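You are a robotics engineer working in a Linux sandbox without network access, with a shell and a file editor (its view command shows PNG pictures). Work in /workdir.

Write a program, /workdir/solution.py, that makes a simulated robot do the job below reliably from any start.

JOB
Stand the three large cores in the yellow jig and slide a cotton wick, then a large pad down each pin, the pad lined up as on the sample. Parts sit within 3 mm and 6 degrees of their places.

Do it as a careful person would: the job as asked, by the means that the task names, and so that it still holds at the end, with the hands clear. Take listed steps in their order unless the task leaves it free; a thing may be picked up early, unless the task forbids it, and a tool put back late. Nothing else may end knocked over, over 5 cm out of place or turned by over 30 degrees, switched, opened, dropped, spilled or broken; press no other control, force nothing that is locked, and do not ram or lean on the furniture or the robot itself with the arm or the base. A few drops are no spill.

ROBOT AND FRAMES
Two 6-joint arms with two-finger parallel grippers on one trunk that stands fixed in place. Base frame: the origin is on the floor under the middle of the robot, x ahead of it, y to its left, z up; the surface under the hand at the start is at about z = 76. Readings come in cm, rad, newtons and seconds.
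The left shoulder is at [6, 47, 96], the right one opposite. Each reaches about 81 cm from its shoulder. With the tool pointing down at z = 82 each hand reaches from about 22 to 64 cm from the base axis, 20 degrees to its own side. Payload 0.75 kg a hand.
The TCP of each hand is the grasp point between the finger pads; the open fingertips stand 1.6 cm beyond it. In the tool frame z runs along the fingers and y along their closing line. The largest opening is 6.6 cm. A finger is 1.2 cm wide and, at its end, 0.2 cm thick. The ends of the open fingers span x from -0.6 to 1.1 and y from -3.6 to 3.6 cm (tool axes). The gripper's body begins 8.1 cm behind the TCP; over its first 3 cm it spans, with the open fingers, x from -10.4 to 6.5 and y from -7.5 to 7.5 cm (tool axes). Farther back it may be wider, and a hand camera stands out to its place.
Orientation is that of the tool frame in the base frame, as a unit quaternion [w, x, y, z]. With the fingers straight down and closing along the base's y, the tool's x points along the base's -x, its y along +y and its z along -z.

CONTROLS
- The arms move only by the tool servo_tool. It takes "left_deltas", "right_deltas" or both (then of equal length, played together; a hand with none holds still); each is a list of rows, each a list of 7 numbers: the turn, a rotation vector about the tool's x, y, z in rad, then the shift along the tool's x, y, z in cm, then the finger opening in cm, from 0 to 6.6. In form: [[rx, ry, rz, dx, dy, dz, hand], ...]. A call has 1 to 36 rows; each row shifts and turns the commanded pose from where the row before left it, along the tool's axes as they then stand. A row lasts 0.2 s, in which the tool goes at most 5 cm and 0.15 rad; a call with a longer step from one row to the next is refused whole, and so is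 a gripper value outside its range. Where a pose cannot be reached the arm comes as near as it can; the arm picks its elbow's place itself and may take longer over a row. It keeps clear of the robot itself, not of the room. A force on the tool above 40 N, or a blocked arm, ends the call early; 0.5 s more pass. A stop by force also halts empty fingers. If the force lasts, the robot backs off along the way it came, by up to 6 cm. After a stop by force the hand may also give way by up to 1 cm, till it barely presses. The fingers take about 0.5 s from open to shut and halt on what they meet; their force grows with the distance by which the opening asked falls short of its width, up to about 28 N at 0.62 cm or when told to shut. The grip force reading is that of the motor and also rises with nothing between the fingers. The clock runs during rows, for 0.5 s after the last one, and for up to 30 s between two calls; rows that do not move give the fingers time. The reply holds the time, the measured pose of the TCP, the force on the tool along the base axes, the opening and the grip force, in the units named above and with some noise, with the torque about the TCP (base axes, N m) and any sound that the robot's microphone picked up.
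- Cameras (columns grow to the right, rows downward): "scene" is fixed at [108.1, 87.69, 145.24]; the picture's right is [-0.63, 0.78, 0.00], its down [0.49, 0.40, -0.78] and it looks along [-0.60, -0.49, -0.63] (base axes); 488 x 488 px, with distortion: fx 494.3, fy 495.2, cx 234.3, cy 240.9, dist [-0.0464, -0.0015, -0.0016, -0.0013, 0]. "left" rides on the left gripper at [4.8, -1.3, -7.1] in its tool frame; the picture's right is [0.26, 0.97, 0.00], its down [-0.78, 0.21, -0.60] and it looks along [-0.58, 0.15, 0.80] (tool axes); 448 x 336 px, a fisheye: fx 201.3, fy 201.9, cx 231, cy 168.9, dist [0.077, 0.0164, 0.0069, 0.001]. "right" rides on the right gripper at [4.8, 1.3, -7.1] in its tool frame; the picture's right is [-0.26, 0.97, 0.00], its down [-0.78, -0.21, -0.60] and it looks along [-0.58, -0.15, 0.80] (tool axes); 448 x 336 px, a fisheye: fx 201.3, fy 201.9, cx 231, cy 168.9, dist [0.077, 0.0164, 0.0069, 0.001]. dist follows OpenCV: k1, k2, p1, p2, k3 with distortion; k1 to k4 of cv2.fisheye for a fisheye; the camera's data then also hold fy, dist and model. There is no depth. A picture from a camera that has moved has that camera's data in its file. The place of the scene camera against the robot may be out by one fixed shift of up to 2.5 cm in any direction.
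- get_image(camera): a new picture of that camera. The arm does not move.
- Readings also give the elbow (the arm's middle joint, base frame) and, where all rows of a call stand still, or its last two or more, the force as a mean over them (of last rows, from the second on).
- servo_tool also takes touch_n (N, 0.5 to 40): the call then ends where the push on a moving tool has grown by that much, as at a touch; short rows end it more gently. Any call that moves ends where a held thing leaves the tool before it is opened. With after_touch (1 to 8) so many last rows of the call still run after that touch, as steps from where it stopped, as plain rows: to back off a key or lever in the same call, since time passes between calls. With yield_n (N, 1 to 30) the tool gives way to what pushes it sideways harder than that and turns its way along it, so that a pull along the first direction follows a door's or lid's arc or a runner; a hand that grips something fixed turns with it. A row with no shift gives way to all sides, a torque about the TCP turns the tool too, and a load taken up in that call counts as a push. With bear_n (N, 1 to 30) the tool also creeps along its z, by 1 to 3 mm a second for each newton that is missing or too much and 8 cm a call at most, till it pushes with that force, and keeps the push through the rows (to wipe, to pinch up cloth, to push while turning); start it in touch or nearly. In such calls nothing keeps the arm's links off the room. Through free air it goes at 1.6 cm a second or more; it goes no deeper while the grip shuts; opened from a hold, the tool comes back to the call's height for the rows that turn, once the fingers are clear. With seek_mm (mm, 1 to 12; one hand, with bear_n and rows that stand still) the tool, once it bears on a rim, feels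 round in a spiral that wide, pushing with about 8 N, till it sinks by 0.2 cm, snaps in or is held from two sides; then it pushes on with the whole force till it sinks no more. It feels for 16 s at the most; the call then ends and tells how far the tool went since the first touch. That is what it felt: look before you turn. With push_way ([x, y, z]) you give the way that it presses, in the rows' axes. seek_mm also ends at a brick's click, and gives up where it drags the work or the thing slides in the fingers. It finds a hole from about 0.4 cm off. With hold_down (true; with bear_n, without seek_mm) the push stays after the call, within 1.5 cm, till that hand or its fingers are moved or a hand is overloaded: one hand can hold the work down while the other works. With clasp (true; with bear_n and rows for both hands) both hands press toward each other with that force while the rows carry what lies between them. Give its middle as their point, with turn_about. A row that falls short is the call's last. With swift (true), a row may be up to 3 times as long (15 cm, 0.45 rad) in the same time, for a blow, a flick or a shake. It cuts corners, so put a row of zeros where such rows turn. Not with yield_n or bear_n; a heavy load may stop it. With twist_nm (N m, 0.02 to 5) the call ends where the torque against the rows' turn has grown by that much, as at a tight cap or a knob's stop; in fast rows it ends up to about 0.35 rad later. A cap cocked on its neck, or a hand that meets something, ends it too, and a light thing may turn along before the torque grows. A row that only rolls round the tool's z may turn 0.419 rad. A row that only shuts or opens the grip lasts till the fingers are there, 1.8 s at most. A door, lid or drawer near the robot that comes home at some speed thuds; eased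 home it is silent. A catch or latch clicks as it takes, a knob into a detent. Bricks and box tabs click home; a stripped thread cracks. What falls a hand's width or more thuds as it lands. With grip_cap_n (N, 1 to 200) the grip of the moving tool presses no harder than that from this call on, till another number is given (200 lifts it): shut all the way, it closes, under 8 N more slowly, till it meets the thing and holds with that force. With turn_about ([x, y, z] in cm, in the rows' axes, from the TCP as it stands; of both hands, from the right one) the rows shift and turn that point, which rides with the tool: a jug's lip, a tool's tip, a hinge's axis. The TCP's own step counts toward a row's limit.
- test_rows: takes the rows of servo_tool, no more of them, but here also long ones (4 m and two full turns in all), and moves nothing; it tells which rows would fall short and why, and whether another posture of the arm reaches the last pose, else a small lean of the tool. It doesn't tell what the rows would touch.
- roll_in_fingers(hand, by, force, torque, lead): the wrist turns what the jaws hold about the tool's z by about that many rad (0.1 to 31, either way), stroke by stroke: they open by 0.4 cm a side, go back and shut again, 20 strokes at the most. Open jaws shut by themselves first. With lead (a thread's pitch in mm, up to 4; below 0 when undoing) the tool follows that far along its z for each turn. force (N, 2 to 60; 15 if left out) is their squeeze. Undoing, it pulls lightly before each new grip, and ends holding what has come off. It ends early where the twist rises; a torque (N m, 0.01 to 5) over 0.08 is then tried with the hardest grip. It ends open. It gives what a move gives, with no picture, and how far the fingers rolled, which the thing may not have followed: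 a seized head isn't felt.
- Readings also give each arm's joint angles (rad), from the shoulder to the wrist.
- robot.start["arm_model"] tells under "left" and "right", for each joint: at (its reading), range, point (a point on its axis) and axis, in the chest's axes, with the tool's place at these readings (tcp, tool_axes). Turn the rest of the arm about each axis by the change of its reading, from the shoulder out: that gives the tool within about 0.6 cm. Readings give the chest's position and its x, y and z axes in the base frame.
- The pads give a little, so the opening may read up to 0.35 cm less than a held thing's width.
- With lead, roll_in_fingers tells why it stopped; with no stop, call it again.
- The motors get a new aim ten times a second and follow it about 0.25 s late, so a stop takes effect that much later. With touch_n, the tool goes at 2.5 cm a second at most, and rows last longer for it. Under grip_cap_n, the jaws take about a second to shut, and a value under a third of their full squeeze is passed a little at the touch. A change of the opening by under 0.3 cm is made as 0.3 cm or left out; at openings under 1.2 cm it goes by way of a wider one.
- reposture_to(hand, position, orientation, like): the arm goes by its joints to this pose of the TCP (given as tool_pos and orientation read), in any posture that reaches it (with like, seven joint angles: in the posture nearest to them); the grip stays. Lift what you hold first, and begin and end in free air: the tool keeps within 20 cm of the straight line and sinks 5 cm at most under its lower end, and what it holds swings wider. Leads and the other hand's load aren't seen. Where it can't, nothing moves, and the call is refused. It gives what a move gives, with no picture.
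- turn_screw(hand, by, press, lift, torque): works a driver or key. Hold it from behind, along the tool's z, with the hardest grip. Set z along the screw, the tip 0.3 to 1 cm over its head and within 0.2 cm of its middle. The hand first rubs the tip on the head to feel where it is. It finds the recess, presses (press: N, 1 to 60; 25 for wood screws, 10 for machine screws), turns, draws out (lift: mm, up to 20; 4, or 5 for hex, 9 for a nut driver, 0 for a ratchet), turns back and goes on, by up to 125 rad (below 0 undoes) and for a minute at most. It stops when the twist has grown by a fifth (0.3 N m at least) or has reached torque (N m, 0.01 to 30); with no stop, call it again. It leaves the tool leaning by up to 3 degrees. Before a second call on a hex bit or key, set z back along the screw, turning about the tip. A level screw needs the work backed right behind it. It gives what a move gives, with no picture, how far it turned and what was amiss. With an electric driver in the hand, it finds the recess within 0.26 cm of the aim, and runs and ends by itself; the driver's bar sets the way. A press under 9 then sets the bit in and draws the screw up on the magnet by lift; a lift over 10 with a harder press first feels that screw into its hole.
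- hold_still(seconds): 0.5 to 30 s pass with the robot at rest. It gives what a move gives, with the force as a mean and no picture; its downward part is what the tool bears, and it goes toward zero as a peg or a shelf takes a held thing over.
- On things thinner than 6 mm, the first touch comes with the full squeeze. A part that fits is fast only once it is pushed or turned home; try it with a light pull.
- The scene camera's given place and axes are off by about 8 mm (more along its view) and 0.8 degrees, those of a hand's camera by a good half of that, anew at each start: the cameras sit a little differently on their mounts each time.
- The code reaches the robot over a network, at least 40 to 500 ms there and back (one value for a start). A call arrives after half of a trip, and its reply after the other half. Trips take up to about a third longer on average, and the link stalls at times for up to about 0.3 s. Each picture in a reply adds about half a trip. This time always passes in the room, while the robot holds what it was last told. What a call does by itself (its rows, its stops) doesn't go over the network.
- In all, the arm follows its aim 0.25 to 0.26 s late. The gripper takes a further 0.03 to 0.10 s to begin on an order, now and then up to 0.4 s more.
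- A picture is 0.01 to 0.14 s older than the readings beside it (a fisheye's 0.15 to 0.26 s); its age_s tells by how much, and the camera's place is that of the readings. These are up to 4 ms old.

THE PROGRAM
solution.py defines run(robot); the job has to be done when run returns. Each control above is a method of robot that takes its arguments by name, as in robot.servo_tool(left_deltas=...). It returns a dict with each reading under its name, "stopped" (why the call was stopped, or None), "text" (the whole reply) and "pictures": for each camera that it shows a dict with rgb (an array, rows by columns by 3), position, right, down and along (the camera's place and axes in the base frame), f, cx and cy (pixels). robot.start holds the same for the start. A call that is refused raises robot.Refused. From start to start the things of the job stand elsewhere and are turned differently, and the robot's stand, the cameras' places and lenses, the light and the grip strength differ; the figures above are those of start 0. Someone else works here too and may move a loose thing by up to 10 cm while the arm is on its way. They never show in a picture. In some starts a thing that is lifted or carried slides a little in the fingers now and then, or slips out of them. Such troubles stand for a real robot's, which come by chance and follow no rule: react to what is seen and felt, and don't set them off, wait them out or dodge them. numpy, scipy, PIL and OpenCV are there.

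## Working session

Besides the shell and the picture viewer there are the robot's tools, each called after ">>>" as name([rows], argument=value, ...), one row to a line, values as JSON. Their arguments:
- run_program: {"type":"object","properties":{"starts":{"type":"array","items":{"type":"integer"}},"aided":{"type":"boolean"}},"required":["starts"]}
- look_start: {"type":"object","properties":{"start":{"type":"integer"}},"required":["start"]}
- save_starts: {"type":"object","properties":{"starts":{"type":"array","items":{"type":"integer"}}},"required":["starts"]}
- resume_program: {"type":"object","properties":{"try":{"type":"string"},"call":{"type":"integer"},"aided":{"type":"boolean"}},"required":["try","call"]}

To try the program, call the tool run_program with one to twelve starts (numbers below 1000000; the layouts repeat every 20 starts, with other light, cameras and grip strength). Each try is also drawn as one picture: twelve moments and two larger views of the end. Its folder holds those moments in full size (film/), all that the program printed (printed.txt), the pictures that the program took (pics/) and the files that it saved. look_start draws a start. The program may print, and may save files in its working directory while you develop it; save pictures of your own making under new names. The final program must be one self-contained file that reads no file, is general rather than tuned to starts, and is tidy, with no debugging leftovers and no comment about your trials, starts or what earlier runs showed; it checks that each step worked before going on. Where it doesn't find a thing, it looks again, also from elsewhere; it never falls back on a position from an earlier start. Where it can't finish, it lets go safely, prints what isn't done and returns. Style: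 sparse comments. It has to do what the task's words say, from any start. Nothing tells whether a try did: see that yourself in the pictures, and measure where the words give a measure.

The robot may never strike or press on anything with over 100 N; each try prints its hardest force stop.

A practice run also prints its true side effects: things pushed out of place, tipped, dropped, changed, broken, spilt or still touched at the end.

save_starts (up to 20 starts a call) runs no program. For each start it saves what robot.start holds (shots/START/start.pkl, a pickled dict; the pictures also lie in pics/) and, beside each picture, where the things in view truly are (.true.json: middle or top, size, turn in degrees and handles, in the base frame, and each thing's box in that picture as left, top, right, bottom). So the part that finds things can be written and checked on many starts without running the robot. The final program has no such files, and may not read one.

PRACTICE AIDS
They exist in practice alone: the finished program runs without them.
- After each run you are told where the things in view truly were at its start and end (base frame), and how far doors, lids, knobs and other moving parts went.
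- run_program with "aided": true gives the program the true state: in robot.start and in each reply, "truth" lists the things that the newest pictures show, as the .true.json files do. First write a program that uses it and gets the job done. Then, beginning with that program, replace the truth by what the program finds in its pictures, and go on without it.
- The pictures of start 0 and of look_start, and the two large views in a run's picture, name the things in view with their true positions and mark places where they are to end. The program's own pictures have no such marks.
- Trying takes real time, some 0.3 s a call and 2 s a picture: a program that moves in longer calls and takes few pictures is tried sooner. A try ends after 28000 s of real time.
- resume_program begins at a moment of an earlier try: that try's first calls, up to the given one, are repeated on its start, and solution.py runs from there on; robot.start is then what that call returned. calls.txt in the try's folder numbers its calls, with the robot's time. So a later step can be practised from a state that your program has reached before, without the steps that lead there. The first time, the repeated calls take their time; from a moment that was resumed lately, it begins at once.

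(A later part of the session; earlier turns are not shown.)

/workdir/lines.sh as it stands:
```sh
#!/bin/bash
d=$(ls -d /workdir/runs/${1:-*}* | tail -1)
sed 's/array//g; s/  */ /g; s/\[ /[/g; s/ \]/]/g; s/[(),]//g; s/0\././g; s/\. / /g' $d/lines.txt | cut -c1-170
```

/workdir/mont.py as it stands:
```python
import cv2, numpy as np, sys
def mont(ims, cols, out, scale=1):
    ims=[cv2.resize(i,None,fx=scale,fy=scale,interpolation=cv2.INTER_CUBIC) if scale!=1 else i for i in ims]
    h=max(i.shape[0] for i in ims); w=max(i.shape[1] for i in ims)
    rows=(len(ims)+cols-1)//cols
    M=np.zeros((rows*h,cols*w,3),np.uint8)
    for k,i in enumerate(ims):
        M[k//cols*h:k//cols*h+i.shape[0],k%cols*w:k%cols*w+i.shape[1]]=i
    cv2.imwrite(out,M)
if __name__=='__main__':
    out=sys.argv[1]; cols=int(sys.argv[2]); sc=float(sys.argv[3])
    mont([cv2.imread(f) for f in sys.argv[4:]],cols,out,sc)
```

```bash
cd /workdir && for r in 015 016 017; do echo == $r; ./lines.sh $r | grep -E "MOVE|TROUBLE|STOP|misfit|dipped|over"; done
```

```text
== 015
120 MOVE core left [-5.4 31.4] 4.4 60d 6.6
163 over [.02 -.13 .43 -.4 -.2 -.]
166 dipped [-.02 .06 -1.21  - .2] [-1.2 .9 .1]
173 misfit [.11 .02 .71 .31]
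173 MOVE core left [-8.5 11.] 4.4 80t [-16 9.]
220 MOVE core right [-15.9 9.] 4.4 55d -6.6
260 over [-.02 .05 .48 .2 .3 -.2]
264 dipped [-.04 .06 -1.13 -.2  .1] [.3 -.7 -1.6]
270 misfit [.06 .02 .25 .82]
270 MOVE core left [-1.4 2.6] 4.4 85t [-13 9.]
287 TROUBLE a core is not where it was
304 MOVE core left [-14.2 27.5] 4.4 45t .0
351 over [-.07 -.04 .1 -.3 .4 -.5]
354 dipped [.05 -.1 -1.15 -.1  -.] [.2 1.2 -1.2]
361 misfit [.05 .14 .2 .12]
361 MOVE wick left [-1.5 -.9] .8 32d 6.5
398 over [- -.03 .34 .1 .3 .1]
402 dipped [.05 -.02 -1.18 -.1 .2 .3] [4.8 -6.2 -.3]
412 misfit [.16 .3 .72 .01]
433 misfit [.11 .48 .6 .01]
453 misfit [.12 .4 1 .]
453 TROUBLE a wick does not sit right
458 MOVE wick left [- 6.5] .8 32d 6.6
494 over [-.02  .44 .5 .6 -.4]
498 dipped [.09 - -1.05 -.1 -.1 -.1] [5.4 -5.7 -.7]
509 misfit [.11 .42 .8 .01]
529 misfit [.14 .44 .77 .]
549 misfit [.14 .4 .99 .04]
549 TROUBLE a wick does not sit right
554 MOVE wick left [-.1 6.6] .8 25d 6.5
575 TROUBLE out of the left arm's reach
594 MOVE wick left [-7 9.] .8 25d 6.5
628 over [.05 .02 .41 - -.2 -.]
632 dipped [.05 .02 -.97 .1 .1 -.2] [-8.8 5.6 -1.8]
642 misfit [.06 .05 .24 .02]
642 MOVE wick right [-1.5 -8.1] .8 25d -6.6
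681 over [- .08 .45 -.2 .3 .3]
685 dipped [-.07 .01 -1.27 -.1 .2 .1] [6.8 8.6 -.6]
694 misfit [.04 .04 .45 .06]
694 MOVE wick right [-1.5 -4.5] .8 25d -.1
737 over [.04 .02 .33 -.2 .5 .]
740 dipped [.33 .12 -.13 .8 -.9 -.3] [1.6 .6 4.1]
755 over [-.01 .02 .53  .1 .1]
759 dipped [-.03 - -1.32 -.1 .2 .1] [4.8 6 -.5]
768 misfit [.05 .04 .54 .03]
768 MOVE pad right [-2.2 -24.5] 4.4 70d -6.6
788 TROUBLE a pad was missed by the fingers
805 MOVE pad right [-5.7 -17.3] 4.4 60t -6.6
823 TROUBLE a pad was missed by the fingers
840 MOVE pad right [-11.6 -25.9] 4.4 60d -6.6
857 TROUBLE a pad was missed by the fingers
873 MOVE pad right [-5.6 -17.2] 4.4 65d -6.6
892 TROUBLE a pad was missed by the fingers
909 MOVE pad right [-11.7 -25.9] 4.4 55d -6.6
928 TROUBLE a pad was missed by the fingers
945 MOVE pad right [-5.5 -17.2] 4.4 65d -6.6
961 TROUBLE a pad was missed by the fingers
978 MOVE pad right [-11.8 -25.8] 4.4 65d -6.6
998 TROUBLE a pad was missed by the fingers
1015 MOVE pad right [-5.5 -17.1] 4.4 70d -6.6
1034 TROUBLE a pad was missed by the fingers
1050 MOVE pad right [-11.7 -25.9] 4.4 60d -6.6
1068 TROUBLE a pad was missed by the fingers
1084 MOVE pad right [-5.4 -17.] 4.4 65d -6.6
1102 TROUBLE a pad was missed by the fingers
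1118 MOVE pad right [-11.6 -25.9] 4.4 55d -6.6
1136 TROUBLE a pad was missed by the fingers
1152 MOVE pad right [-5.4 -17.1] 4.4 65d -6.6
1174 TROUBLE a pad was missed by the fingers
1191 MOVE pad right [-11.6 -25.9] 4.4 55d -6.6
1210 TROUBLE a pad was missed by the fingers
1226 MOVE pad right [-5.4 -17.] 4.4 65d -6.6
1245 TROUBLE a pad was missed by the fingers
1262 MOVE pad right [-11.6 -25.9] 4.4 55d -6.6
1279 TROUBLE a pad was missed by the fingers
1295 MOVE pad right [-5.3 -17.] 4.4 65d -6.6
1313 TROUBLE a pad was missed by the fingers
1330 MOVE pad right [-11.6 -25.9] 4.4 60d -6.6
1348 TROUBLE a pad was missed by the fingers
1364 MOVE pad right [-5.3 -17.1] 4.4 60t -6.6
1381 TROUBLE a pad was missed by the fingers
1398 MOVE pad right [-11.6 -26.] 4.4 55d -6.6
1415 TROUBLE a pad was missed by the fingers
1432 MOVE pad right [-5.3 -16.9] 4.4 70d -6.6
1452 TROUBLE a pad was missed by the fingers
1468 MOVE pad right [-11.6 -26.] 4.4 70d -6.6
1488 TROUBLE a pad was missed by the fingers
1505 MOVE pad right [-5.3 -17.] 4.4 65d -6.6
1526 TROUBLE a pad was missed by the fingers
1543 MOVE pad right [-11.5 -26.] 4.4 60d -6.6
1564 TROUBLE a pad was missed by the fingers
1581 MOVE pad right [-5.3 -17.] 4.4 65d -6.6
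1599 TROUBLE a pad was missed by the fingers
1616 MOVE pad right [-11.5 -25.9] 4.4 60d -6.6
1635 TROUBLE a pad was missed by the fingers
1652 MOVE pad right [-5.2 -16.9] 4.4 70d -6.6
1669 TROUBLE a pad was missed by the fingers
1686 MOVE pad right [-11.5 -26.] 4.4 65d -6.6
1705 TROUBLE a pad was missed by the fingers
1721 MOVE pad right [-5.2 -16.9] 4.4 65d -6.6
1739 TROUBLE a pad was missed by the fingers
1756 MOVE pad right [-11.4 -26.] 4.4 55d -6.6
1780 TROUBLE a pad was missed by the fingers
1797 MOVE pad right [-5.2 -16.8] 4.4 65d -6.6
1816 TROUBLE a pad was missed by the fingers
== 016
== 017ls: cannot access '/workdir/runs/016*': No such file or directory
sed: can't read /lines.txt: No such file or directory
ls: cannot access '/workdir/runs/017*': No such file or directory
sed: can't read /lines.txt: No such file or directory
```

```bash
cd /workdir && ./lines.sh 015_start3 | awk '$1>=768 && $1<=826'; for r in 015_start10 015_start15; do echo == $r; ./lines.sh $r | grep -E "MOVE|TROUBLE|STOP|misfit|dipped|over|grip" | awk '{print} /missed/{n++} n>=2{exit}'; done
```

```text
768 locate wick [116] sup .95 n 41 moved [-.03 .04 -.04 -.4 -.3 -.] true [-  .06 .03] 0 1 -90
768 misfit [.05 .04 .54 .03]
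768 CHECKPOINT 350 cpu 87
768 MOVE pad right [-2.2 -24.5] 4.4 70d -6.6
774 locate pad [117] sup .97 n 58 moved [-.13 .3 .05 .2 .2 1.5] true [.07 -.01 -.01] 90 87 0
777 locate pad [117 118] sup .92 n 122 moved [-.14 .29 .07 -.4 -2.7 1.6] true [.07 -  -.03] 90 90 0
781 settle [.22 .02 -.02 - - -.01]
782 settle [.15  -.03 - - -.01]
784 settle [.1 -.02 -.01 -  -.01]
784 locate pad [117 118 119] sup .84 n 178 moved [-.01 .01  -.1 -.7 .1] true [.09 -.01 -.04] 90 89 0
788 grip 2.81 1.3 [1.1 .8 -.3]
788 TROUBLE a pad was missed by the fingers
805 locate pad [121] sup 1.00 n 64 moved [-.04 .04 .03 -.2 -.5 .3] true [.07 -.07 .01] 90 89 0
805 locate pad [121] sup .84 n 64 moved [-.01 -.12 -.03 - .1 -.2] true [.02 -.04 -.02] 90 89 0
805 spot [-2.25 -23.75] .78
805 pad [.96 [-2.4 -24.3] [-.01 -.04 .] 90 89 0]
805 CHECKPOINT 369 cpu 90
805 MOVE pad right [-5.7 -17.3] 4.4 60t -6.6
813 locate pad [124] sup .86 n 64 moved [-.03 .02 -.04 - -.4 .6] true [.1  -.09 .05] 90 89 -1
816 locate pad [124 125] sup .80 n 128 moved [-.02 -.01  - -.9 .3] true [.09 -.05 .01] 90 90 0
820 settle [-.06 .02 -.05 -.01 .01 -.01]
820 locate pad [124 125 126] sup .75 n 185 moved [-.01 .01 -  - .1] true [.1  -.06 .01] 90 90 0
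823 grip 2.87 1.2 [1.5 -.4 -.1]
823 TROUBLE a pad was missed by the fingers
== 015_start10
65 MOVE core left [-1.9 7.7] 4.4 70d 6.6
111 grip 4.36 22.3 [-4.1 4.2 .2]
129 over [.07 -.07 .4 .3 .3 .4]
132 dipped [.32 -.29 -.01 -.2 -1 -.1] [-2.5 4.3 6.5]
143 over [.11 -.11 .36  - .2]
146 dipped [.25 -.05 -.15 .3 -1 -.] [-3.5 3.8 5.4]
158 over [.28 -.07 .5 -.2 -.2 .9]
161 dipped [.54 -.15 -.28 -.2 -.8 .1] [-1.5 4.1 5.2]
172 over [- .01 .5 .5  .6]
176 dipped [.22 -.02 -.22 .2 -.9 -.1] [.7 -1.2 2.8]
198 over [.24 -.15 .37 1 .6 .5]
201 dipped [.67 -.03 -.38 .1 -.7 .1] [.9 .5 2.9]
220 over [-.2 -.09 .38 -.1 -1 -.2]
223 dipped [.32 -.14 -.11 -.1 -1.1 .1] [.2 .4 3.2]
225 TROUBLE the core does not go in
244 MOVE core left [-7.1 8.8] 4.4 65d 6.6
255 grip 4.36 22.3 [2.6 -2.1 .3]
273 over [ -.02 .26 - .6 .2]
276 dipped [.42 -.1 -.09 .1 -1 -.] [1.9 -5.1 3.3]
288 over [-.02 -.14 .36 -.1 .3 -.6]
291 dipped [.24 -.22 -.26 .1 -.8 -.3] [-1.3 1.6 3.5]
310 over [.23 -.13 .39 .1 1.1 -.5]
312 dipped [.42 -.21 -.2 .2 -1 -.3] [.6  2.9]
326 over [-.03 .01 .45 .1  -.2]
329 dipped [.14 -.09 -.35 .4 -.7 -.2] [-1.8 2.1 3.]
344 over [.26 -.16 .4 -.3 1.1 -.8]
347 dipped [.49 -.25 -.21 .4 -1 -.3] [.4 -1.6 3.5]
362 over [-.1 -.12 .52 .3  -.2]
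365 dipped [.04 -.13 -.28 .2 -.9 -.] [-.3  3.4]
367 TROUBLE the core does not go in
386 MOVE core left [-7.2 11.9] 4.4 75d 6.6
398 grip 4.36 22.7 [5.6 -6.4 .1]
417 over [.02 -.1 .56 .1 .5 -.2]
420 dipped [.18 -.07 -.91 .1 -.3 -.] [2.8 -5.9 -2.9]
426 misfit [.08 .06 .61 .07]
426 MOVE core left [-1.8 21.5] 4.4 95d [-16 9.]
426 TROUBLE no free way for the left arm
433 MOVE core left [-1.8 21.5] 4.4 95d [-16 9.]
447 grip 4.36 23.2 [-1.5 2 -.1]
463 MOVE core right [-15.9 8.9] 4.4 55d -6.6
481 grip 4.36 22.7 [5.1 7.3 .5]
501 over [-  .47 .1 .4 -.2]
504 dipped [-.09 .05 -1.19  .1 .1] [-.6 .1 -1.2]
510 misfit [.11 .02 1.74 5.26]
520 grip 4.32 22.6 [.7 -.8 .5]
526 misfit [.06 .01 .39 .49]
526 MOVE core left [-2.4 29.7] 3.8 80d [-13 9.]
546 grip 3.6 23.1 [2.1 -1.1 -1.4]
564 MOVE core right [-13 9.1] 4.4 45t .0
584 grip 4.36 22.9 [1.4 4.1 .1]
601 over [-.02 .1 .31 .1 .3 -.4]
604 dipped [-.06 -.02 -1.3 .1 .2 .2] [4.1 3.8 -2.6]
611 misfit [.05 .05 .16 .93]
611 MOVE wick left [-1.5 -.9] .8 32d .0
633 grip .68 26.9 [-2.8 3.5 -.7]
648 over [.03  .32  -.1 .4]
651 dipped [-.04 -.03 -.93 -.1 .1 .3] [-.1 -1 -.2]
662 misfit [.05 .05 .32 .12]
662 MOVE wick right [-1.5 -8.1] .8 25d -6.6
686 grip .68 22.6 [.7 1.3 .4]
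707 over [.04 .03 .54  .3 .2]
710 dipped [-.04 -.02 -1.26 -.1  .] [5.9 7.9 .]
719 misfit [.05 .03 .79 .08]
719 MOVE wick left [-1.5 -4.5] .8 32d 6.6
738 grip .72 24.3 [5.5 -5.7 -.3]
753 over [.07 - .52  - .1]
756 dipped [.05 -.1 -1.02 -.1  .] [1.1 -2.3 -1.1]
766 misfit [.03 .01 .49 .01]
766 MOVE pad right [-9.3 -15.8] 4.4 60d -6.6
785 grip 3.16 6.9 [1.1 .8 .2]
785 TROUBLE a pad was missed by the fingers
801 MOVE pad right [-9.1 -15.9] 4.4 55d -6.6
816 grip 2.8 8.2 [-.7 .3 -.4]
816 TROUBLE a pad was missed by the fingers
== 015_start15
78 MOVE core left [-11.9 26.2] 4.4 60d 6.6
114 grip 4.34 26.6 [.3 .8 -.5]
138 over [.03 -.03 .33 .1 .3 .6]
141 dipped [.04 .01 -1.01 .1  .2] [-.6  -1.7]
147 misfit [.1 .05 .36 .18]
147 MOVE core left [-9.6 9.6] 4.4 95d [-1 9.]
163 grip 4.34 27.3 [2.1 -1.4 -.1]
182 MOVE core left [-9.7 8.9] 4.4 40t .0
201 grip 4.34 27.2 [-.9 -1.3 .5]
222 over [.05 .01 .31 -.4 .2 -.]
225 dipped [-.08 -.07 -1.15 -.1 .2 .1] [2.7 -4.7 -1.1]
231 misfit [.02 .08 .51 .59]
231 MOVE core left [-7.7 18.7] 4.4 100t [-1 18.]
248 grip 4.34 26.9 [1.2 -1.4 -.4]
271 MOVE core left [-9.9 17.9] 4.4 50t -6.6
284 grip 4.34 27.2 [-3.7 2.7 .3]
311 over [- -.02 .31 -.3 .6 -.]
314 dipped [-.02 -.02 -1.16 -.2 .3 .] [3 -3.4 -1.9]
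321 misfit [.06 .04 .2 .05]
321 MOVE wick left [-1.5 -8.1] .8 25d -.1
337 grip .7 13.3 [-4.4 4.6 .2]
351 over [.1 -.01 .46 .1 .2 .1]
354 dipped [.16 -.09 -.84 -.1 -.4 -.2] [9.4 -6.7 1.4]
365 misfit [.05 .01 .26 .02]
365 MOVE wick left [-1.5 -4.5] .8 25d 6.5
378 grip .7 19.6 [-.7 .4 -.6]
395 over [.03 .02 .32 -.2 .2 -.2]
398 dipped [.11 -.08 -1.14 -.1  -.] [7 -6.7 .]
408 misfit [.03 .01 .58 .04]
408 MOVE wick left [-1.5 -.9] .8 32d -6.7
423 grip .7 17.8 [-1.2 1.4 -.8]
442 over [.01 -.07 .39 -.1 -.2 .1]
446 dipped [.04 -.13 -.81 -.1 -.1 .1] [1.7 -1 -.8]
456 misfit [.08 .05 .42 .11]
456 MOVE pad left [-16.3 -12.3] 4.4 60t -.0
474 grip 3.43 6.0 [-3.5 2.9 .2]
474 TROUBLE a pad was missed by the fingers
498 MOVE pad left [-16.4 -12.2] 4.4 65t 6.6
519 grip 3.22 8.1 [-1.9 2.2 -.2]
519 TROUBLE a pad was missed by the fingers
```

```bash
cd /workdir; ls; wc -l src/*.py dbg.py dev.py; cat src/a_geom.py
```

```text
__pycache__
arm1.py
arm2.py
arm3.py
ba.pkl
ba.py
ba2.pkl
ba2.py
build.sh
cam0.py
dbg.py
dev.py
dims.py
exp1.py
exp2.py
exp3.py
exp4.py
exp5.py
fing.py
fit0.py
fkfit.py
layouts.pkl
lib0.py
lines.sh
mont.py
o1.txt
o2.txt
pics
pics.py
res.py
resume.sh
runs
shots
solution.py
src
start0
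t.py
t2.py
tplan.py
v
vs.pkl
  163 src/a_geom.py
  299 src/b_vision.py
  230 src/c_hand.py
  133 src/d_plan.py
  210 src/e_bench.py
  294 src/f_job.py
   59 dbg.py
   98 dev.py
 1486 total
"""Stands the three large cores in the yellow jig, then slides a wick and a pad down each pin.

Poses are 4x4 matrices in cm, in the jig's frame: its origin is on the table under the middle
of the jig, its y runs along the row of pockets. Each arm is calibrated against the jig with its
own camera, and every part is located by fitting its outline to the pictures.
"""
import collections
import copy
import functools
import itertools

import cv2
import numpy as np
from numpy.linalg import inv, norm
from scipy.spatial.transform import Rotation

X, Y, Z = np.eye(3)
DEG = np.pi / 180
def log(*a): pass  #D


class Trouble(Exception):
    """A step did not work."""


# ---------------------------------------------------------------- poses

def rot(v):
    v = np.asarray(v, float)
    a = norm(v, axis=-1)[..., None, None] / np.pi
    k = np.cross(np.eye(3), v[..., None, :])
    return np.eye(3) + np.sinc(a) * k + 0.5 * np.sinc(a / 2) ** 2 * k @ k


def pose(p=(0, 0, 0), R=np.eye(3)):
    p, R = np.asarray(p, float), np.asarray(R, float)
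    T = np.zeros(np.broadcast_shapes(p.shape[:-1], R.shape[:-2]) + (4, 4))
    T[..., :3, :3], T[..., :3, 3], T[..., 3, 3] = R, p, 1
    return T


def turn(axis, angle):
    return pose(R=rot(np.multiply.outer(angle, axis)))


def step(x):
    """The pose for a shift and a rotation vector."""
    x = np.asarray(x, float)
    return pose(x[..., :3], rot(x[..., 3:]))


def unstep(T):
    w = Rotation.from_matrix(T[..., :3, :3].reshape(-1, 3, 3)).as_rotvec()
    return np.concatenate([T[..., :3, 3], w.reshape(T.shape[:-2] + (3,))], -1)


def apply(T, points):
    return np.asarray(points) @ T[..., :3, :3].swapaxes(-1, -2) + T[..., None, :3, 3]


def between(A, B, t):
    return A @ step(np.multiply.outer(t, unstep(inv(A) @ B)))


def unit(v):
    return v / (norm(v, axis=-1, keepdims=True) + 1e-12)


def grid(*axes):
    return np.stack(np.meshgrid(*axes, indexing="ij"), -1).reshape(-1, len(axes)).astype(float)


def spread(*sigmas):
    return np.diag(np.square(np.hstack(sigmas)))


def linearise(f, x):
    r = f(x + 1e-5 * np.eye(len(x) + 1, len(x), -1))
    return r[0], (r[1:] - r[0]).T / 1e-5


def free_in(frame, T, *sigmas):
    """The covariance, in its own frame, of a pose that may shift and turn so much in another."""
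    A = inv(T) @ frame
    J = linearise(lambda d: unstep(A @ step(d) @ inv(A)), np.zeros(6))[1]
    return J @ spread(*sigmas) @ J.T


# ---------------------------------------------------------------- arm geometry

UPPER, FORE, TOOL, BEND = 30.594, 30.0, 20.0, 0.1974
Q_LOW = np.array([-3.0, -1.75, 0.42, -2.4, 0.22, -3.0])
Q_HIGH = np.array([3.0, 1.17, 2.9, 2.4, 2.1, 3.0])


def forward(side, q):
    """The tool's pose in the base frame; side is 1 for the right arm and -1 for the left."""
    q = np.moveaxis(q, -1, 0)
    return (pose((6, -47 * side, 96)) @ turn(Z, side * q[0]) @ turn(Y, q[1] + BEND)
            @ pose(UPPER * Z) @ turn(Y, q[2] - BEND) @ pose(FORE * Z) @ turn(Z, side * q[3])
            @ turn(Y, q[4]) @ turn(Z, side * q[5]) @ pose(TOOL * Z))


def backward(side, T):
    x, y, z = np.moveaxis(T[..., :3, 3] - TOOL * T[..., :3, 2] - (6, -47 * side, 96), -1, 0)
    heading, out = np.arctan2(y, x), np.hypot(x, y)
    elbow = np.arccos(np.clip((out**2 + z**2 - UPPER**2 - FORE**2) / (2 * UPPER * FORE), -1, 1))
    lean = np.arctan2(out, z) - np.arctan2(FORE * np.sin(elbow), UPPER + FORE * np.cos(elbow))
    M = turn(Y, -lean - elbow) @ turn(Z, -heading) @ T
    return np.stack([side * heading, lean - BEND, elbow + BEND,
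                     side * np.arctan2(M[..., 1, 2], M[..., 0, 2]),
                     np.arccos(np.clip(M[..., 2, 2], -1, 1)),
                     side * np.arctan2(M[..., 2, 1], -M[..., 2, 0])], -1)


def leeway(q):
    """How far, in rad, a posture is from the nearest joint limit or stretched pose."""
    return np.minimum(q - Q_LOW, Q_HIGH - q).min(-1)


def gripper_spheres(side, opening):
    """Rows of x, y, z, radius that cover a hand, in its tool frame."""
    rows = []
    for depth, s, across in grid([0, 0.6, 1.3, 2.1, 3, 4, 5.2, 6.5, 8], (-1, 1), (0, 0.5, 1)):
        x = (1 - across) * max(-0.2 - 0.36 * depth, -2.6) + across * (0.85 + 0.2 * depth)
        for y in (0.1 + 0.1 * depth, 0.25 + 0.43 * depth):
            rows.append([x, s * (opening / 2 + y), 1.55 - depth, 0.1 + 0.04 * depth])
    return np.vstack([rows,
                      grid((-2.3, 0, 2.3), np.linspace(-7.2, 7.2, 9), (-8.4, -11), [0.8]),
                      grid(np.linspace(-10.1, -4, 5), (-1.9, 0, 1.9), (-8.4, -10.4, -12.5), [0.8]),
                      grid((4.2, 6.1), (1.3 * side - 0.9, 1.3 * side + 0.9), (-7.2, -9), [0.8]),
                      grid([0], [0], (-13, -16.5, -20), [4.6])])


def box(centre, half, T=np.eye(4)):
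    return inv(T @ pose(centre)), np.array(half, float)


def distance(points, boxes):
    nearest = np.full(len(points), np.inf)
    for into, half in boxes:
        x, y, z = np.moveaxis(np.abs(apply(into, points)) - half, -1, 0)
        outside = np.sqrt(np.maximum(x, 0) ** 2 + np.maximum(y, 0) ** 2 + np.maximum(z, 0) ** 2)
        nearest = np.minimum(nearest, outside + np.minimum(np.maximum(np.maximum(x, y), z), 0))
    return nearest


def gaps(T, spheres, boxes):
    """The gap between the boxes and each sphere, for each pose in T that carries the spheres."""
    points = apply(T, spheres[:, :3])
    return distance(points.reshape(-1, 3), boxes).reshape(points.shape[:-1]) - spheres[:, 3]


def blocked(points, eye, boxes):
    """Which points have a box between them and the eye."""
    hit = np.zeros(len(points), bool)
    for into, half in boxes:
        start = apply(into, points)
        ends = (np.array([-half, half])[:, None] - start) / (apply(into, [eye]) - start + 1e-9)
        enter, leave = ends.min(0).max(1), ends.max(0).min(1)
        hit |= (np.maximum(enter, 0) < np.minimum(leave, 1))
    return hit
```

```bash
cd /workdir; cat src/b_vision.py
```

```text
# ---------------------------------------------------------------- pictures and outline fitting

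LIGHT, YELLOW, WHITE, EITHER = range(4)  # EITHER is WHITE, with no side known to be brighter


class View:
    """A fisheye picture and the pose it was taken from."""

    def __init__(self, picture, T):
        self.T, self.k, self.screens = T, picture["dist"], []
        self.f = np.array([picture["f"], picture["fy"]])
        self.c = np.array([picture["cx"], picture["cy"]])
        self.rgb = picture["rgb"].astype(np.float32)
        r, g, b = np.moveaxis(self.rgb, -1, 0)
        self.planes = np.dstack([0.45 * (r + g) + 0.1 * b, 0.7 * (r - b), np.minimum(r, b)])
        soft = cv2.GaussianBlur(self.planes, (0, 0), 1.2)
        slope = np.stack([np.gradient(soft, axis=1), np.gradient(soft, axis=0)], -1)
        self.slope = slope / (norm(slope, axis=-1, keepdims=True) + 5)
        v, u = np.indices(r.shape)
        self.free = np.pad(np.hypot(u - self.c[0], v - self.c[1])[3:-3, 3:-3] < 232, 3)

    def at(self, T):
        other = copy.copy(self)
        other.T = T
        return other

    def project(self, points):
        C = apply(inv(self.T), points)
        r = np.hypot(C[..., 0], C[..., 1]) + 1e-12
        t = np.minimum(np.arctan2(r, C[..., 2]), 1.5)
        bent = t * (1 + t * t * np.polyval(self.k[::-1], t * t))
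        return C[..., :2] * (bent / r)[..., None] * self.f + self.c

    def pixel(self, uv):
        rows, columns = self.free.shape
        index = np.clip(np.rint(uv).astype(int), 0, (columns - 1, rows - 1))
        return index[..., 1], index[..., 0]

    def sees(self, points):
        return self.free[self.pixel(self.project(points))] & ~blocked(points, self.T[:3, 3], self.screens)

    def behind(self, screens):
        """The same view, leaving out what these boxes hide."""
        other = copy.copy(self)
        other.screens = screens
        return other

    def hide(self, points, margin=2):
        """Leaves out what lies behind the hull of these points."""
        mask = np.zeros(self.free.shape, np.uint8)
        hull = cv2.convexHull(np.rint(self.project(points)).astype(np.int32))
        cv2.fillConvexPoly(mask, hull, 1)
        cv2.polylines(mask, [hull], True, 1, 2 * margin)
        self.free = self.free & (mask == 0)

    def sample(self, image, uv):
        uv = uv.astype(np.float32)
        return cv2.remap(image, uv[..., 0], uv[..., 1], cv2.INTER_LINEAR)

    def normals(self, edges, T):
        """Where the edge points fall, and the picture's direction towards their brighter side."""
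        uv, along, bright = (self.project(apply(T, edges[:, :3] + 0.01 * d))
                             for d in (0, edges[:, 3:6], edges[:, 6:9]))
        n = unit((along - uv)[:, ::-1] * (-1, 1))
        return uv, n * np.sign((n * (bright - uv)).sum(1))[:, None]

    def match(self, edges, poses):
        """How well the outline agrees with the picture at each of some similar poses."""
        n = self.normals(edges, poses[0])[1]
        v, u = self.pixel(self.project(apply(poses, edges[:, :3])))
        agree = (self.slope[v, u, np.minimum(edges[:, 9], WHITE).astype(int)] * n).sum(-1)
        agree = np.where(edges[:, 9] == EITHER, np.abs(agree), agree)
        return np.where(self.free[v, u], agree, 0.1).mean(-1)

    def snap(self, edges, T, reach):
        """The nearest picture edge to each outline point: place, normal and weight."""
        uv, n = self.normals(edges, T)
        s, i = np.arange(-reach - 1.5, reach + 1.6, 0.5), np.arange(len(edges))
        line = uv[:, None] + s[:, None] * n[:, None]
        beside = n[:, None, ::-1] * (-1, 1)
        level = sum(self.sample(self.planes, line + d * beside) for d in (-1, 0, 1)) / 3
        level = level[i, :, np.minimum(edges[:, 9], WHITE).astype(int)]
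        s, rise = s[2:-2], (level[:, 4:] - level[:, :-4]) / 2
        rise = np.where(edges[:, 9:] == EITHER, np.abs(rise), rise)
        peak = (rise[:, 1:-1] >= rise[:, :-2]) & (rise[:, 1:-1] >= rise[:, 2:])
        merit = peak * np.sqrt(np.maximum(rise[:, 1:-1], 0)) * np.exp(-0.5 * (s[1:-1] / reach) ** 2)
        k = merit.argmax(1) + 1
        a, b, c = rise[i, k - 1], rise[i, k], rise[i, k + 1]
        found = uv + n * (s[k] + np.clip((c - a) / (8 * b - 4 * a - 4 * c + 1e-6), -0.5, 0.5))[:, None]
        good = (b > 3.5) & peak[i, k - 1] & self.free[self.pixel(found)]
        return found, n, good * np.minimum(b / 12, 1)


class Fit:
    """The pose near T, within the covariance, at which outlines best fit their views."""

    def __init__(self, pairs, T, covariance, reaches=(5, 4, 3, 2, 2), start=None):
        prior = inv(covariance)
        x = np.zeros(6) if start is None else unstep(inv(T) @ start)
        for reach in reaches:
            self.T, rows = T @ step(x), []
            for view, outline in pairs:
                edges = outline((inv(self.T) @ view.T)[:3, 3])
                edges = edges[view.sees(apply(self.T, edges[:, :3]))]
                if len(edges):
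                    found, n, weight = view.snap(edges, self.T, reach)
                    r, J = linearise(lambda d: ((view.project(apply(self.T @ step(d), edges[:, :3]))
                                                 - found) * n).sum(-1), np.zeros(6))
                    rows.append(np.column_stack([J, r, weight]))
            rows = np.vstack(rows + [np.zeros((1, 8))])
            J, r, weight, d = rows[:, :6], rows[:, 6], rows[:, 7], np.zeros(6)
            for _ in range(8):
                w = weight / np.sqrt(1 + ((r + J @ d) * 4 / reach) ** 2)
                A = J * w[:, None]
                d = -np.linalg.solve(A.T @ A + prior, A.T @ (r * w) + prior @ x)
            x, miss = unstep(inv(T) @ self.T @ step(d)), r + J @ d
        self.T, self.rows = T @ step(x), np.column_stack([A, miss * w])
        self.covariance = inv(A.T @ A + prior)
        self.count = len(rows) - 1
        self.support = np.sum((weight > 0) & (np.abs(miss) < 0.9)) / max(self.count, 20)


def search(pairs, T, covariance):
    """Like Fit, for a pose that may be many pixels off."""
    random, root = np.random.default_rng(0), np.linalg.cholesky(covariance)
    outlines = [(view, outline((inv(T) @ view.T)[:3, 3])) for view, outline in pairs]
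    outlines = [(view, edges[~blocked(apply(T, edges[:, :3]), view.T[:3, 3], view.screens)])
                for view, edges in outlines]
    kept = np.zeros((1, 6))
    for width, count, keep in ((1.2, 2500, 30), (0.3, 900, 12), (0.12, 600, 4)):
        tried = np.vstack([kept, kept[random.integers(len(kept), size=count)]
                           + width * random.standard_normal((count, 6))])
        poses = T @ step(tried @ root.T)
        merit = sum(view.match(edges[::len(edges) // 90 + 1], poses) for view, edges in outlines if len(edges))
        kept = tried[np.argsort(0.002 * (tried**2).sum(1) - merit / len(pairs))[:keep]]
    fits = [Fit(pairs, T, covariance, start=T @ step(root @ x)) for x in kept]
    return max(fits, key=lambda fit: fit.support)


# ---------------------------------------------------------------- outlines
# An outline is a table of points, each with its tangent, its brighter side and a colour plane,
# for an eye at a given place in the thing's own frame.

def line(a, b, bright, plane, count, trim=0.15):
    a, b = np.array(a, float), np.array(b, float)
    points = a + np.linspace(trim, norm(b - a) - trim, count)[:, None] * unit(b - a)
    return np.hstack([points, np.tile(np.r_[unit(b - a), bright, plane], (count, 1))])


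@functools.lru_cache(None)
def oval(a, b, power, count):
    """Points round a superellipse, and its outward normals there."""
    angle = (np.arange(count) + 0.5) * 2 * np.pi / count
    way = np.column_stack([np.cos(angle), np.sin(angle), 0 * angle])
    way /= norm(way, power, axis=1, keepdims=True)
    return way * (a, b, 0), unit(np.sign(way) * np.abs(way) ** (power - 1) / (a, b, 1))


def rim(shape, z, sign, plane, count):
    points, out = oval(*shape, count)
    return np.column_stack([points + z * Z, np.cross(Z, out), -sign * out, np.full(count, plane)])


def flanks(shape, low, high, eye, sign, plane, count):
    """The two lines where an upright oval rod turns away from the eye."""
    points, out = oval(*shape, 180)
    front = ((eye - points) * out).sum(1) > 0
    return np.vstack([np.empty((0, 10))]
                     + [line(points[i] + low * Z, points[i] + high * Z, -sign * out[i], plane, count)
                        for i in np.flatnonzero(front != np.roll(front, 1))])


def cap(shape, z, up, eye, plane, count):
    """The part of a pale rod's end that stands against the background."""
    edges = rim(shape, z, 1, plane, count)
    front = ((eye - edges[:, :3]) * edges[:, 6:9]).sum(1) < 0
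    shown = up * (eye[2] - z) > 0
    if not shown:
        edges[:, 6:9] = 0.3 * edges[:, 6:9] - up * Z
    return edges[front != shown]


def pad_outline(eye):
    shape = (2.187, 1.248, 2.68)
    return np.vstack([flanks(shape, -1.64, 1.64, eye, 1, WHITE, 12)]
                     + [cap(shape, up * 1.64, up, eye, WHITE, 40) for up in (-1, 1)])


def wick_outline(eye):
    shape = (0.4, 0.4, 2)
    edges = [flanks(shape, -1.18, 1.18, eye, 1, EITHER, 12)]
    for up in (-1, 1):
        edges.append(cap(shape, up * 1.18, up, eye, EITHER, 16))
        if up * eye[2] > 1.2 + 0.4 * norm(eye[:2]):
            edges.append(rim((0.21, 0.21, 2), up * 1.18, -1, WHITE, 10))
    return np.vstack(edges)


PIN_TIP = 4.64
CORE_SOLID = [box((0.1, 0, -2.5), (1.8, 0.7, 2.1)), box((0, 0, -1.3), (1.5, 1.05, 0.9)),
              box((0, 0, -0.18), (1.85, 0.9, 0.1))]


def core_outline(eye):
    flange, across = (2.21, 1.22, 2.66), 0.1 * unit(np.cross(Z, eye))
    edges = [flanks((0.155, 0.155, 2), 1.5, PIN_TIP - 0.1, eye, 1, EITHER, 12),
             line(PIN_TIP * Z - across, PIN_TIP * Z + across, -Z, EITHER, 3, 0.05),
             cap(flange, -0.03, 1, eye, WHITE, 40), cap(flange, -0.33, -1, eye, WHITE, 40),
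             flanks((1.83, 1.15, 3), -2.1, -0.7, eye, -1, LIGHT, 6)]
    if eye[1] > 0.3 * norm(eye):
        label = np.array([[-1.41, 0.79, -3.84], [1.24, 0.79, -3.84], [1.24, 0.79, -2.32], [-1.41, 0.79, -2.32]])
        edges += [line(a, b, label.mean(0) - (a + b) / 2, LIGHT, 8, 0.25)
                  for a, b in zip(label, np.roll(label, 1, 0))]
    edges = np.vstack(edges)
    return edges[~blocked(edges[:, :3], eye, CORE_SOLID)]


POCKETS = (-6.6, 0.0, 6.6)
RACK = np.array([-10.51, -4.5, 0.0])
SAMPLE = np.array([0.5, 18.7, 0.0])


def station_outline(eye):
    hx, hy, top, foot = 1.9, 9.79, 2.953, 0.43
    rack, edges = RACK + 0.593 * Z, []
    for s in (-1, 1):
        flank, end = s * eye[0] > hx + 0.3, s * eye[1] > hy + 0.3
        edges += [line((s * hx, -hy, top), (s * hx, hy, top), -s * X, LIGHT if flank else YELLOW, 36),
                  line((-hx, s * hy, top), (hx, s * hy, top), -s * Y, LIGHT if end else YELLOW, 12),
                  line(rack + (s * 1.288, -6.4, 0), rack + (s * 1.288, 6.4, 0), -s * X, WHITE, 22),
                  line(rack + (-1.288, s * 6.4, 0), rack + (1.288, s * 6.4, 0), -s * Y, WHITE, 8)]
        for t in (-1, 1):
            if end != (t * eye[0] > hx + 0.3):
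                edges.append(line((t * hx, s * hy, foot), (t * hx, s * hy, top),
                                  -t * X if end else -s * Y, YELLOW, 7))
        if end:
            edges.append(line((-hx, s * hy, foot), (hx, s * hy, foot), Z, YELLOW, 10))
        if s * eye[1] > 0:
            edges.append(line((-2.2, s * 11.39, 0.33), (2.2, s * 11.39, 0.33), -s * Y, WHITE, 10))
        for y in POCKETS:
            if s * eye[0] > 0.6 * eye[2]:
                edges.append(line((s * 1.068, y - 2, top), (s * 1.068, y + 2, top), s * X, LIGHT, 7))
            if s * (eye[1] - y) > 0.6 * eye[2]:
                edges.append(line((-1, y + s * 2.014, top), (1, y + s * 2.014, top), s * Y, LIGHT, 5))
        if eye[0] < -6:
            z = 1.643 + s * 0.629
            edges += [line((-hx, s * 3.535, 1), (-hx, s * 3.535, 2.3), s * Y, YELLOW, 4),
                      line((-hx, -3.5, z), (-hx, 3.5, z), s * Z, YELLOW, 10)]
    return np.vstack(edges)


def finger_outline(opening):
    def outline(eye):
        edges = []
        for s in (-1, 1):
            far, near = np.array([[-0.155, s * opening / 2, 1.6], [0.827, s * opening / 2, 1.6]])
            outer = near + s * 0.187 * Y
            edges += [line(far, far + 4.5 * np.array([-0.363, s * 0.101, -1]), -X, LIGHT, 20, 0.25),
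                      line(outer, outer + 3 * np.array([0.203, s * 0.434, -1]), X, LIGHT, 14, 0.25)]
            if opening / 2 > s * eye[1] + 0.4:
                edges.append(line(far, near, Z, LIGHT, 5, 0.25))
        return np.vstack(edges)
    return outline


def finger_hull(s, opening):
    depth = np.linspace(0, 9.1, 8)[:, None]
    points = np.vstack([(-0.155, 0, 1.6) + depth * (-0.363, 0.101, -1),
                        (0.827, 0, 1.6) + depth * (0.203, 0.101, -1),
                        (0.827, 0.187, 1.6) + depth * (0.203, 0.434, -1)])
    return (points + opening / 2 * Y) * (1, s, 1)


def plan_view(view, image, height, centre, half, cell):
    """The image laid flat at a height: rows run along x and columns along y."""
    xs, ys = (np.arange(c - h, c + h, cell) for c, h in zip(centre, half))
    points = grid(xs, ys, [height]).reshape(len(xs), len(ys), 3)
    uv = view.project(points)
    return view.sample(image, uv), view.free[view.pixel(uv)], points


def spot_jig(view):
    """The rough pose of the one yellow bar of the jig's size in a picture, or None."""
    r, g, b = np.moveaxis(view.rgb, -1, 0)
    yellow = ((np.minimum(r, g) > 1.45 * b + 12) & (np.abs(r - g) < 0.25 * r)).astype(np.float32)
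    flat, _, points = plan_view(view, yellow, 2.2, (0, 0), (30, 40), 0.25)
    best = (0.4, None)
    for yaw in np.arange(-24, 25, 4) * DEG:
        cells = np.abs(apply(turn(Z, -yaw), grid(*[np.arange(-56, 57) / 4] * 2, [0])))
        inside = (cells[:, 0] < 2) & (cells[:, 1] < 9.8)
        around = (cells[:, 0] < 5.5) & (cells[:, 1] < 13) & ~((cells[:, 0] < 3) & (cells[:, 1] < 11))
        kernel = inside / inside.sum() - 1.5 * around / around.sum()
        merit = cv2.filter2D(flat, -1, kernel.reshape(113, 113).astype(np.float32))
        at = np.unravel_index(merit.argmax(), merit.shape)
        if merit[at] > best[0]:
            best = (merit[at], pose(points[at] * (1, 1, 0)) @ turn(Z, yaw))
    return best[1]
```

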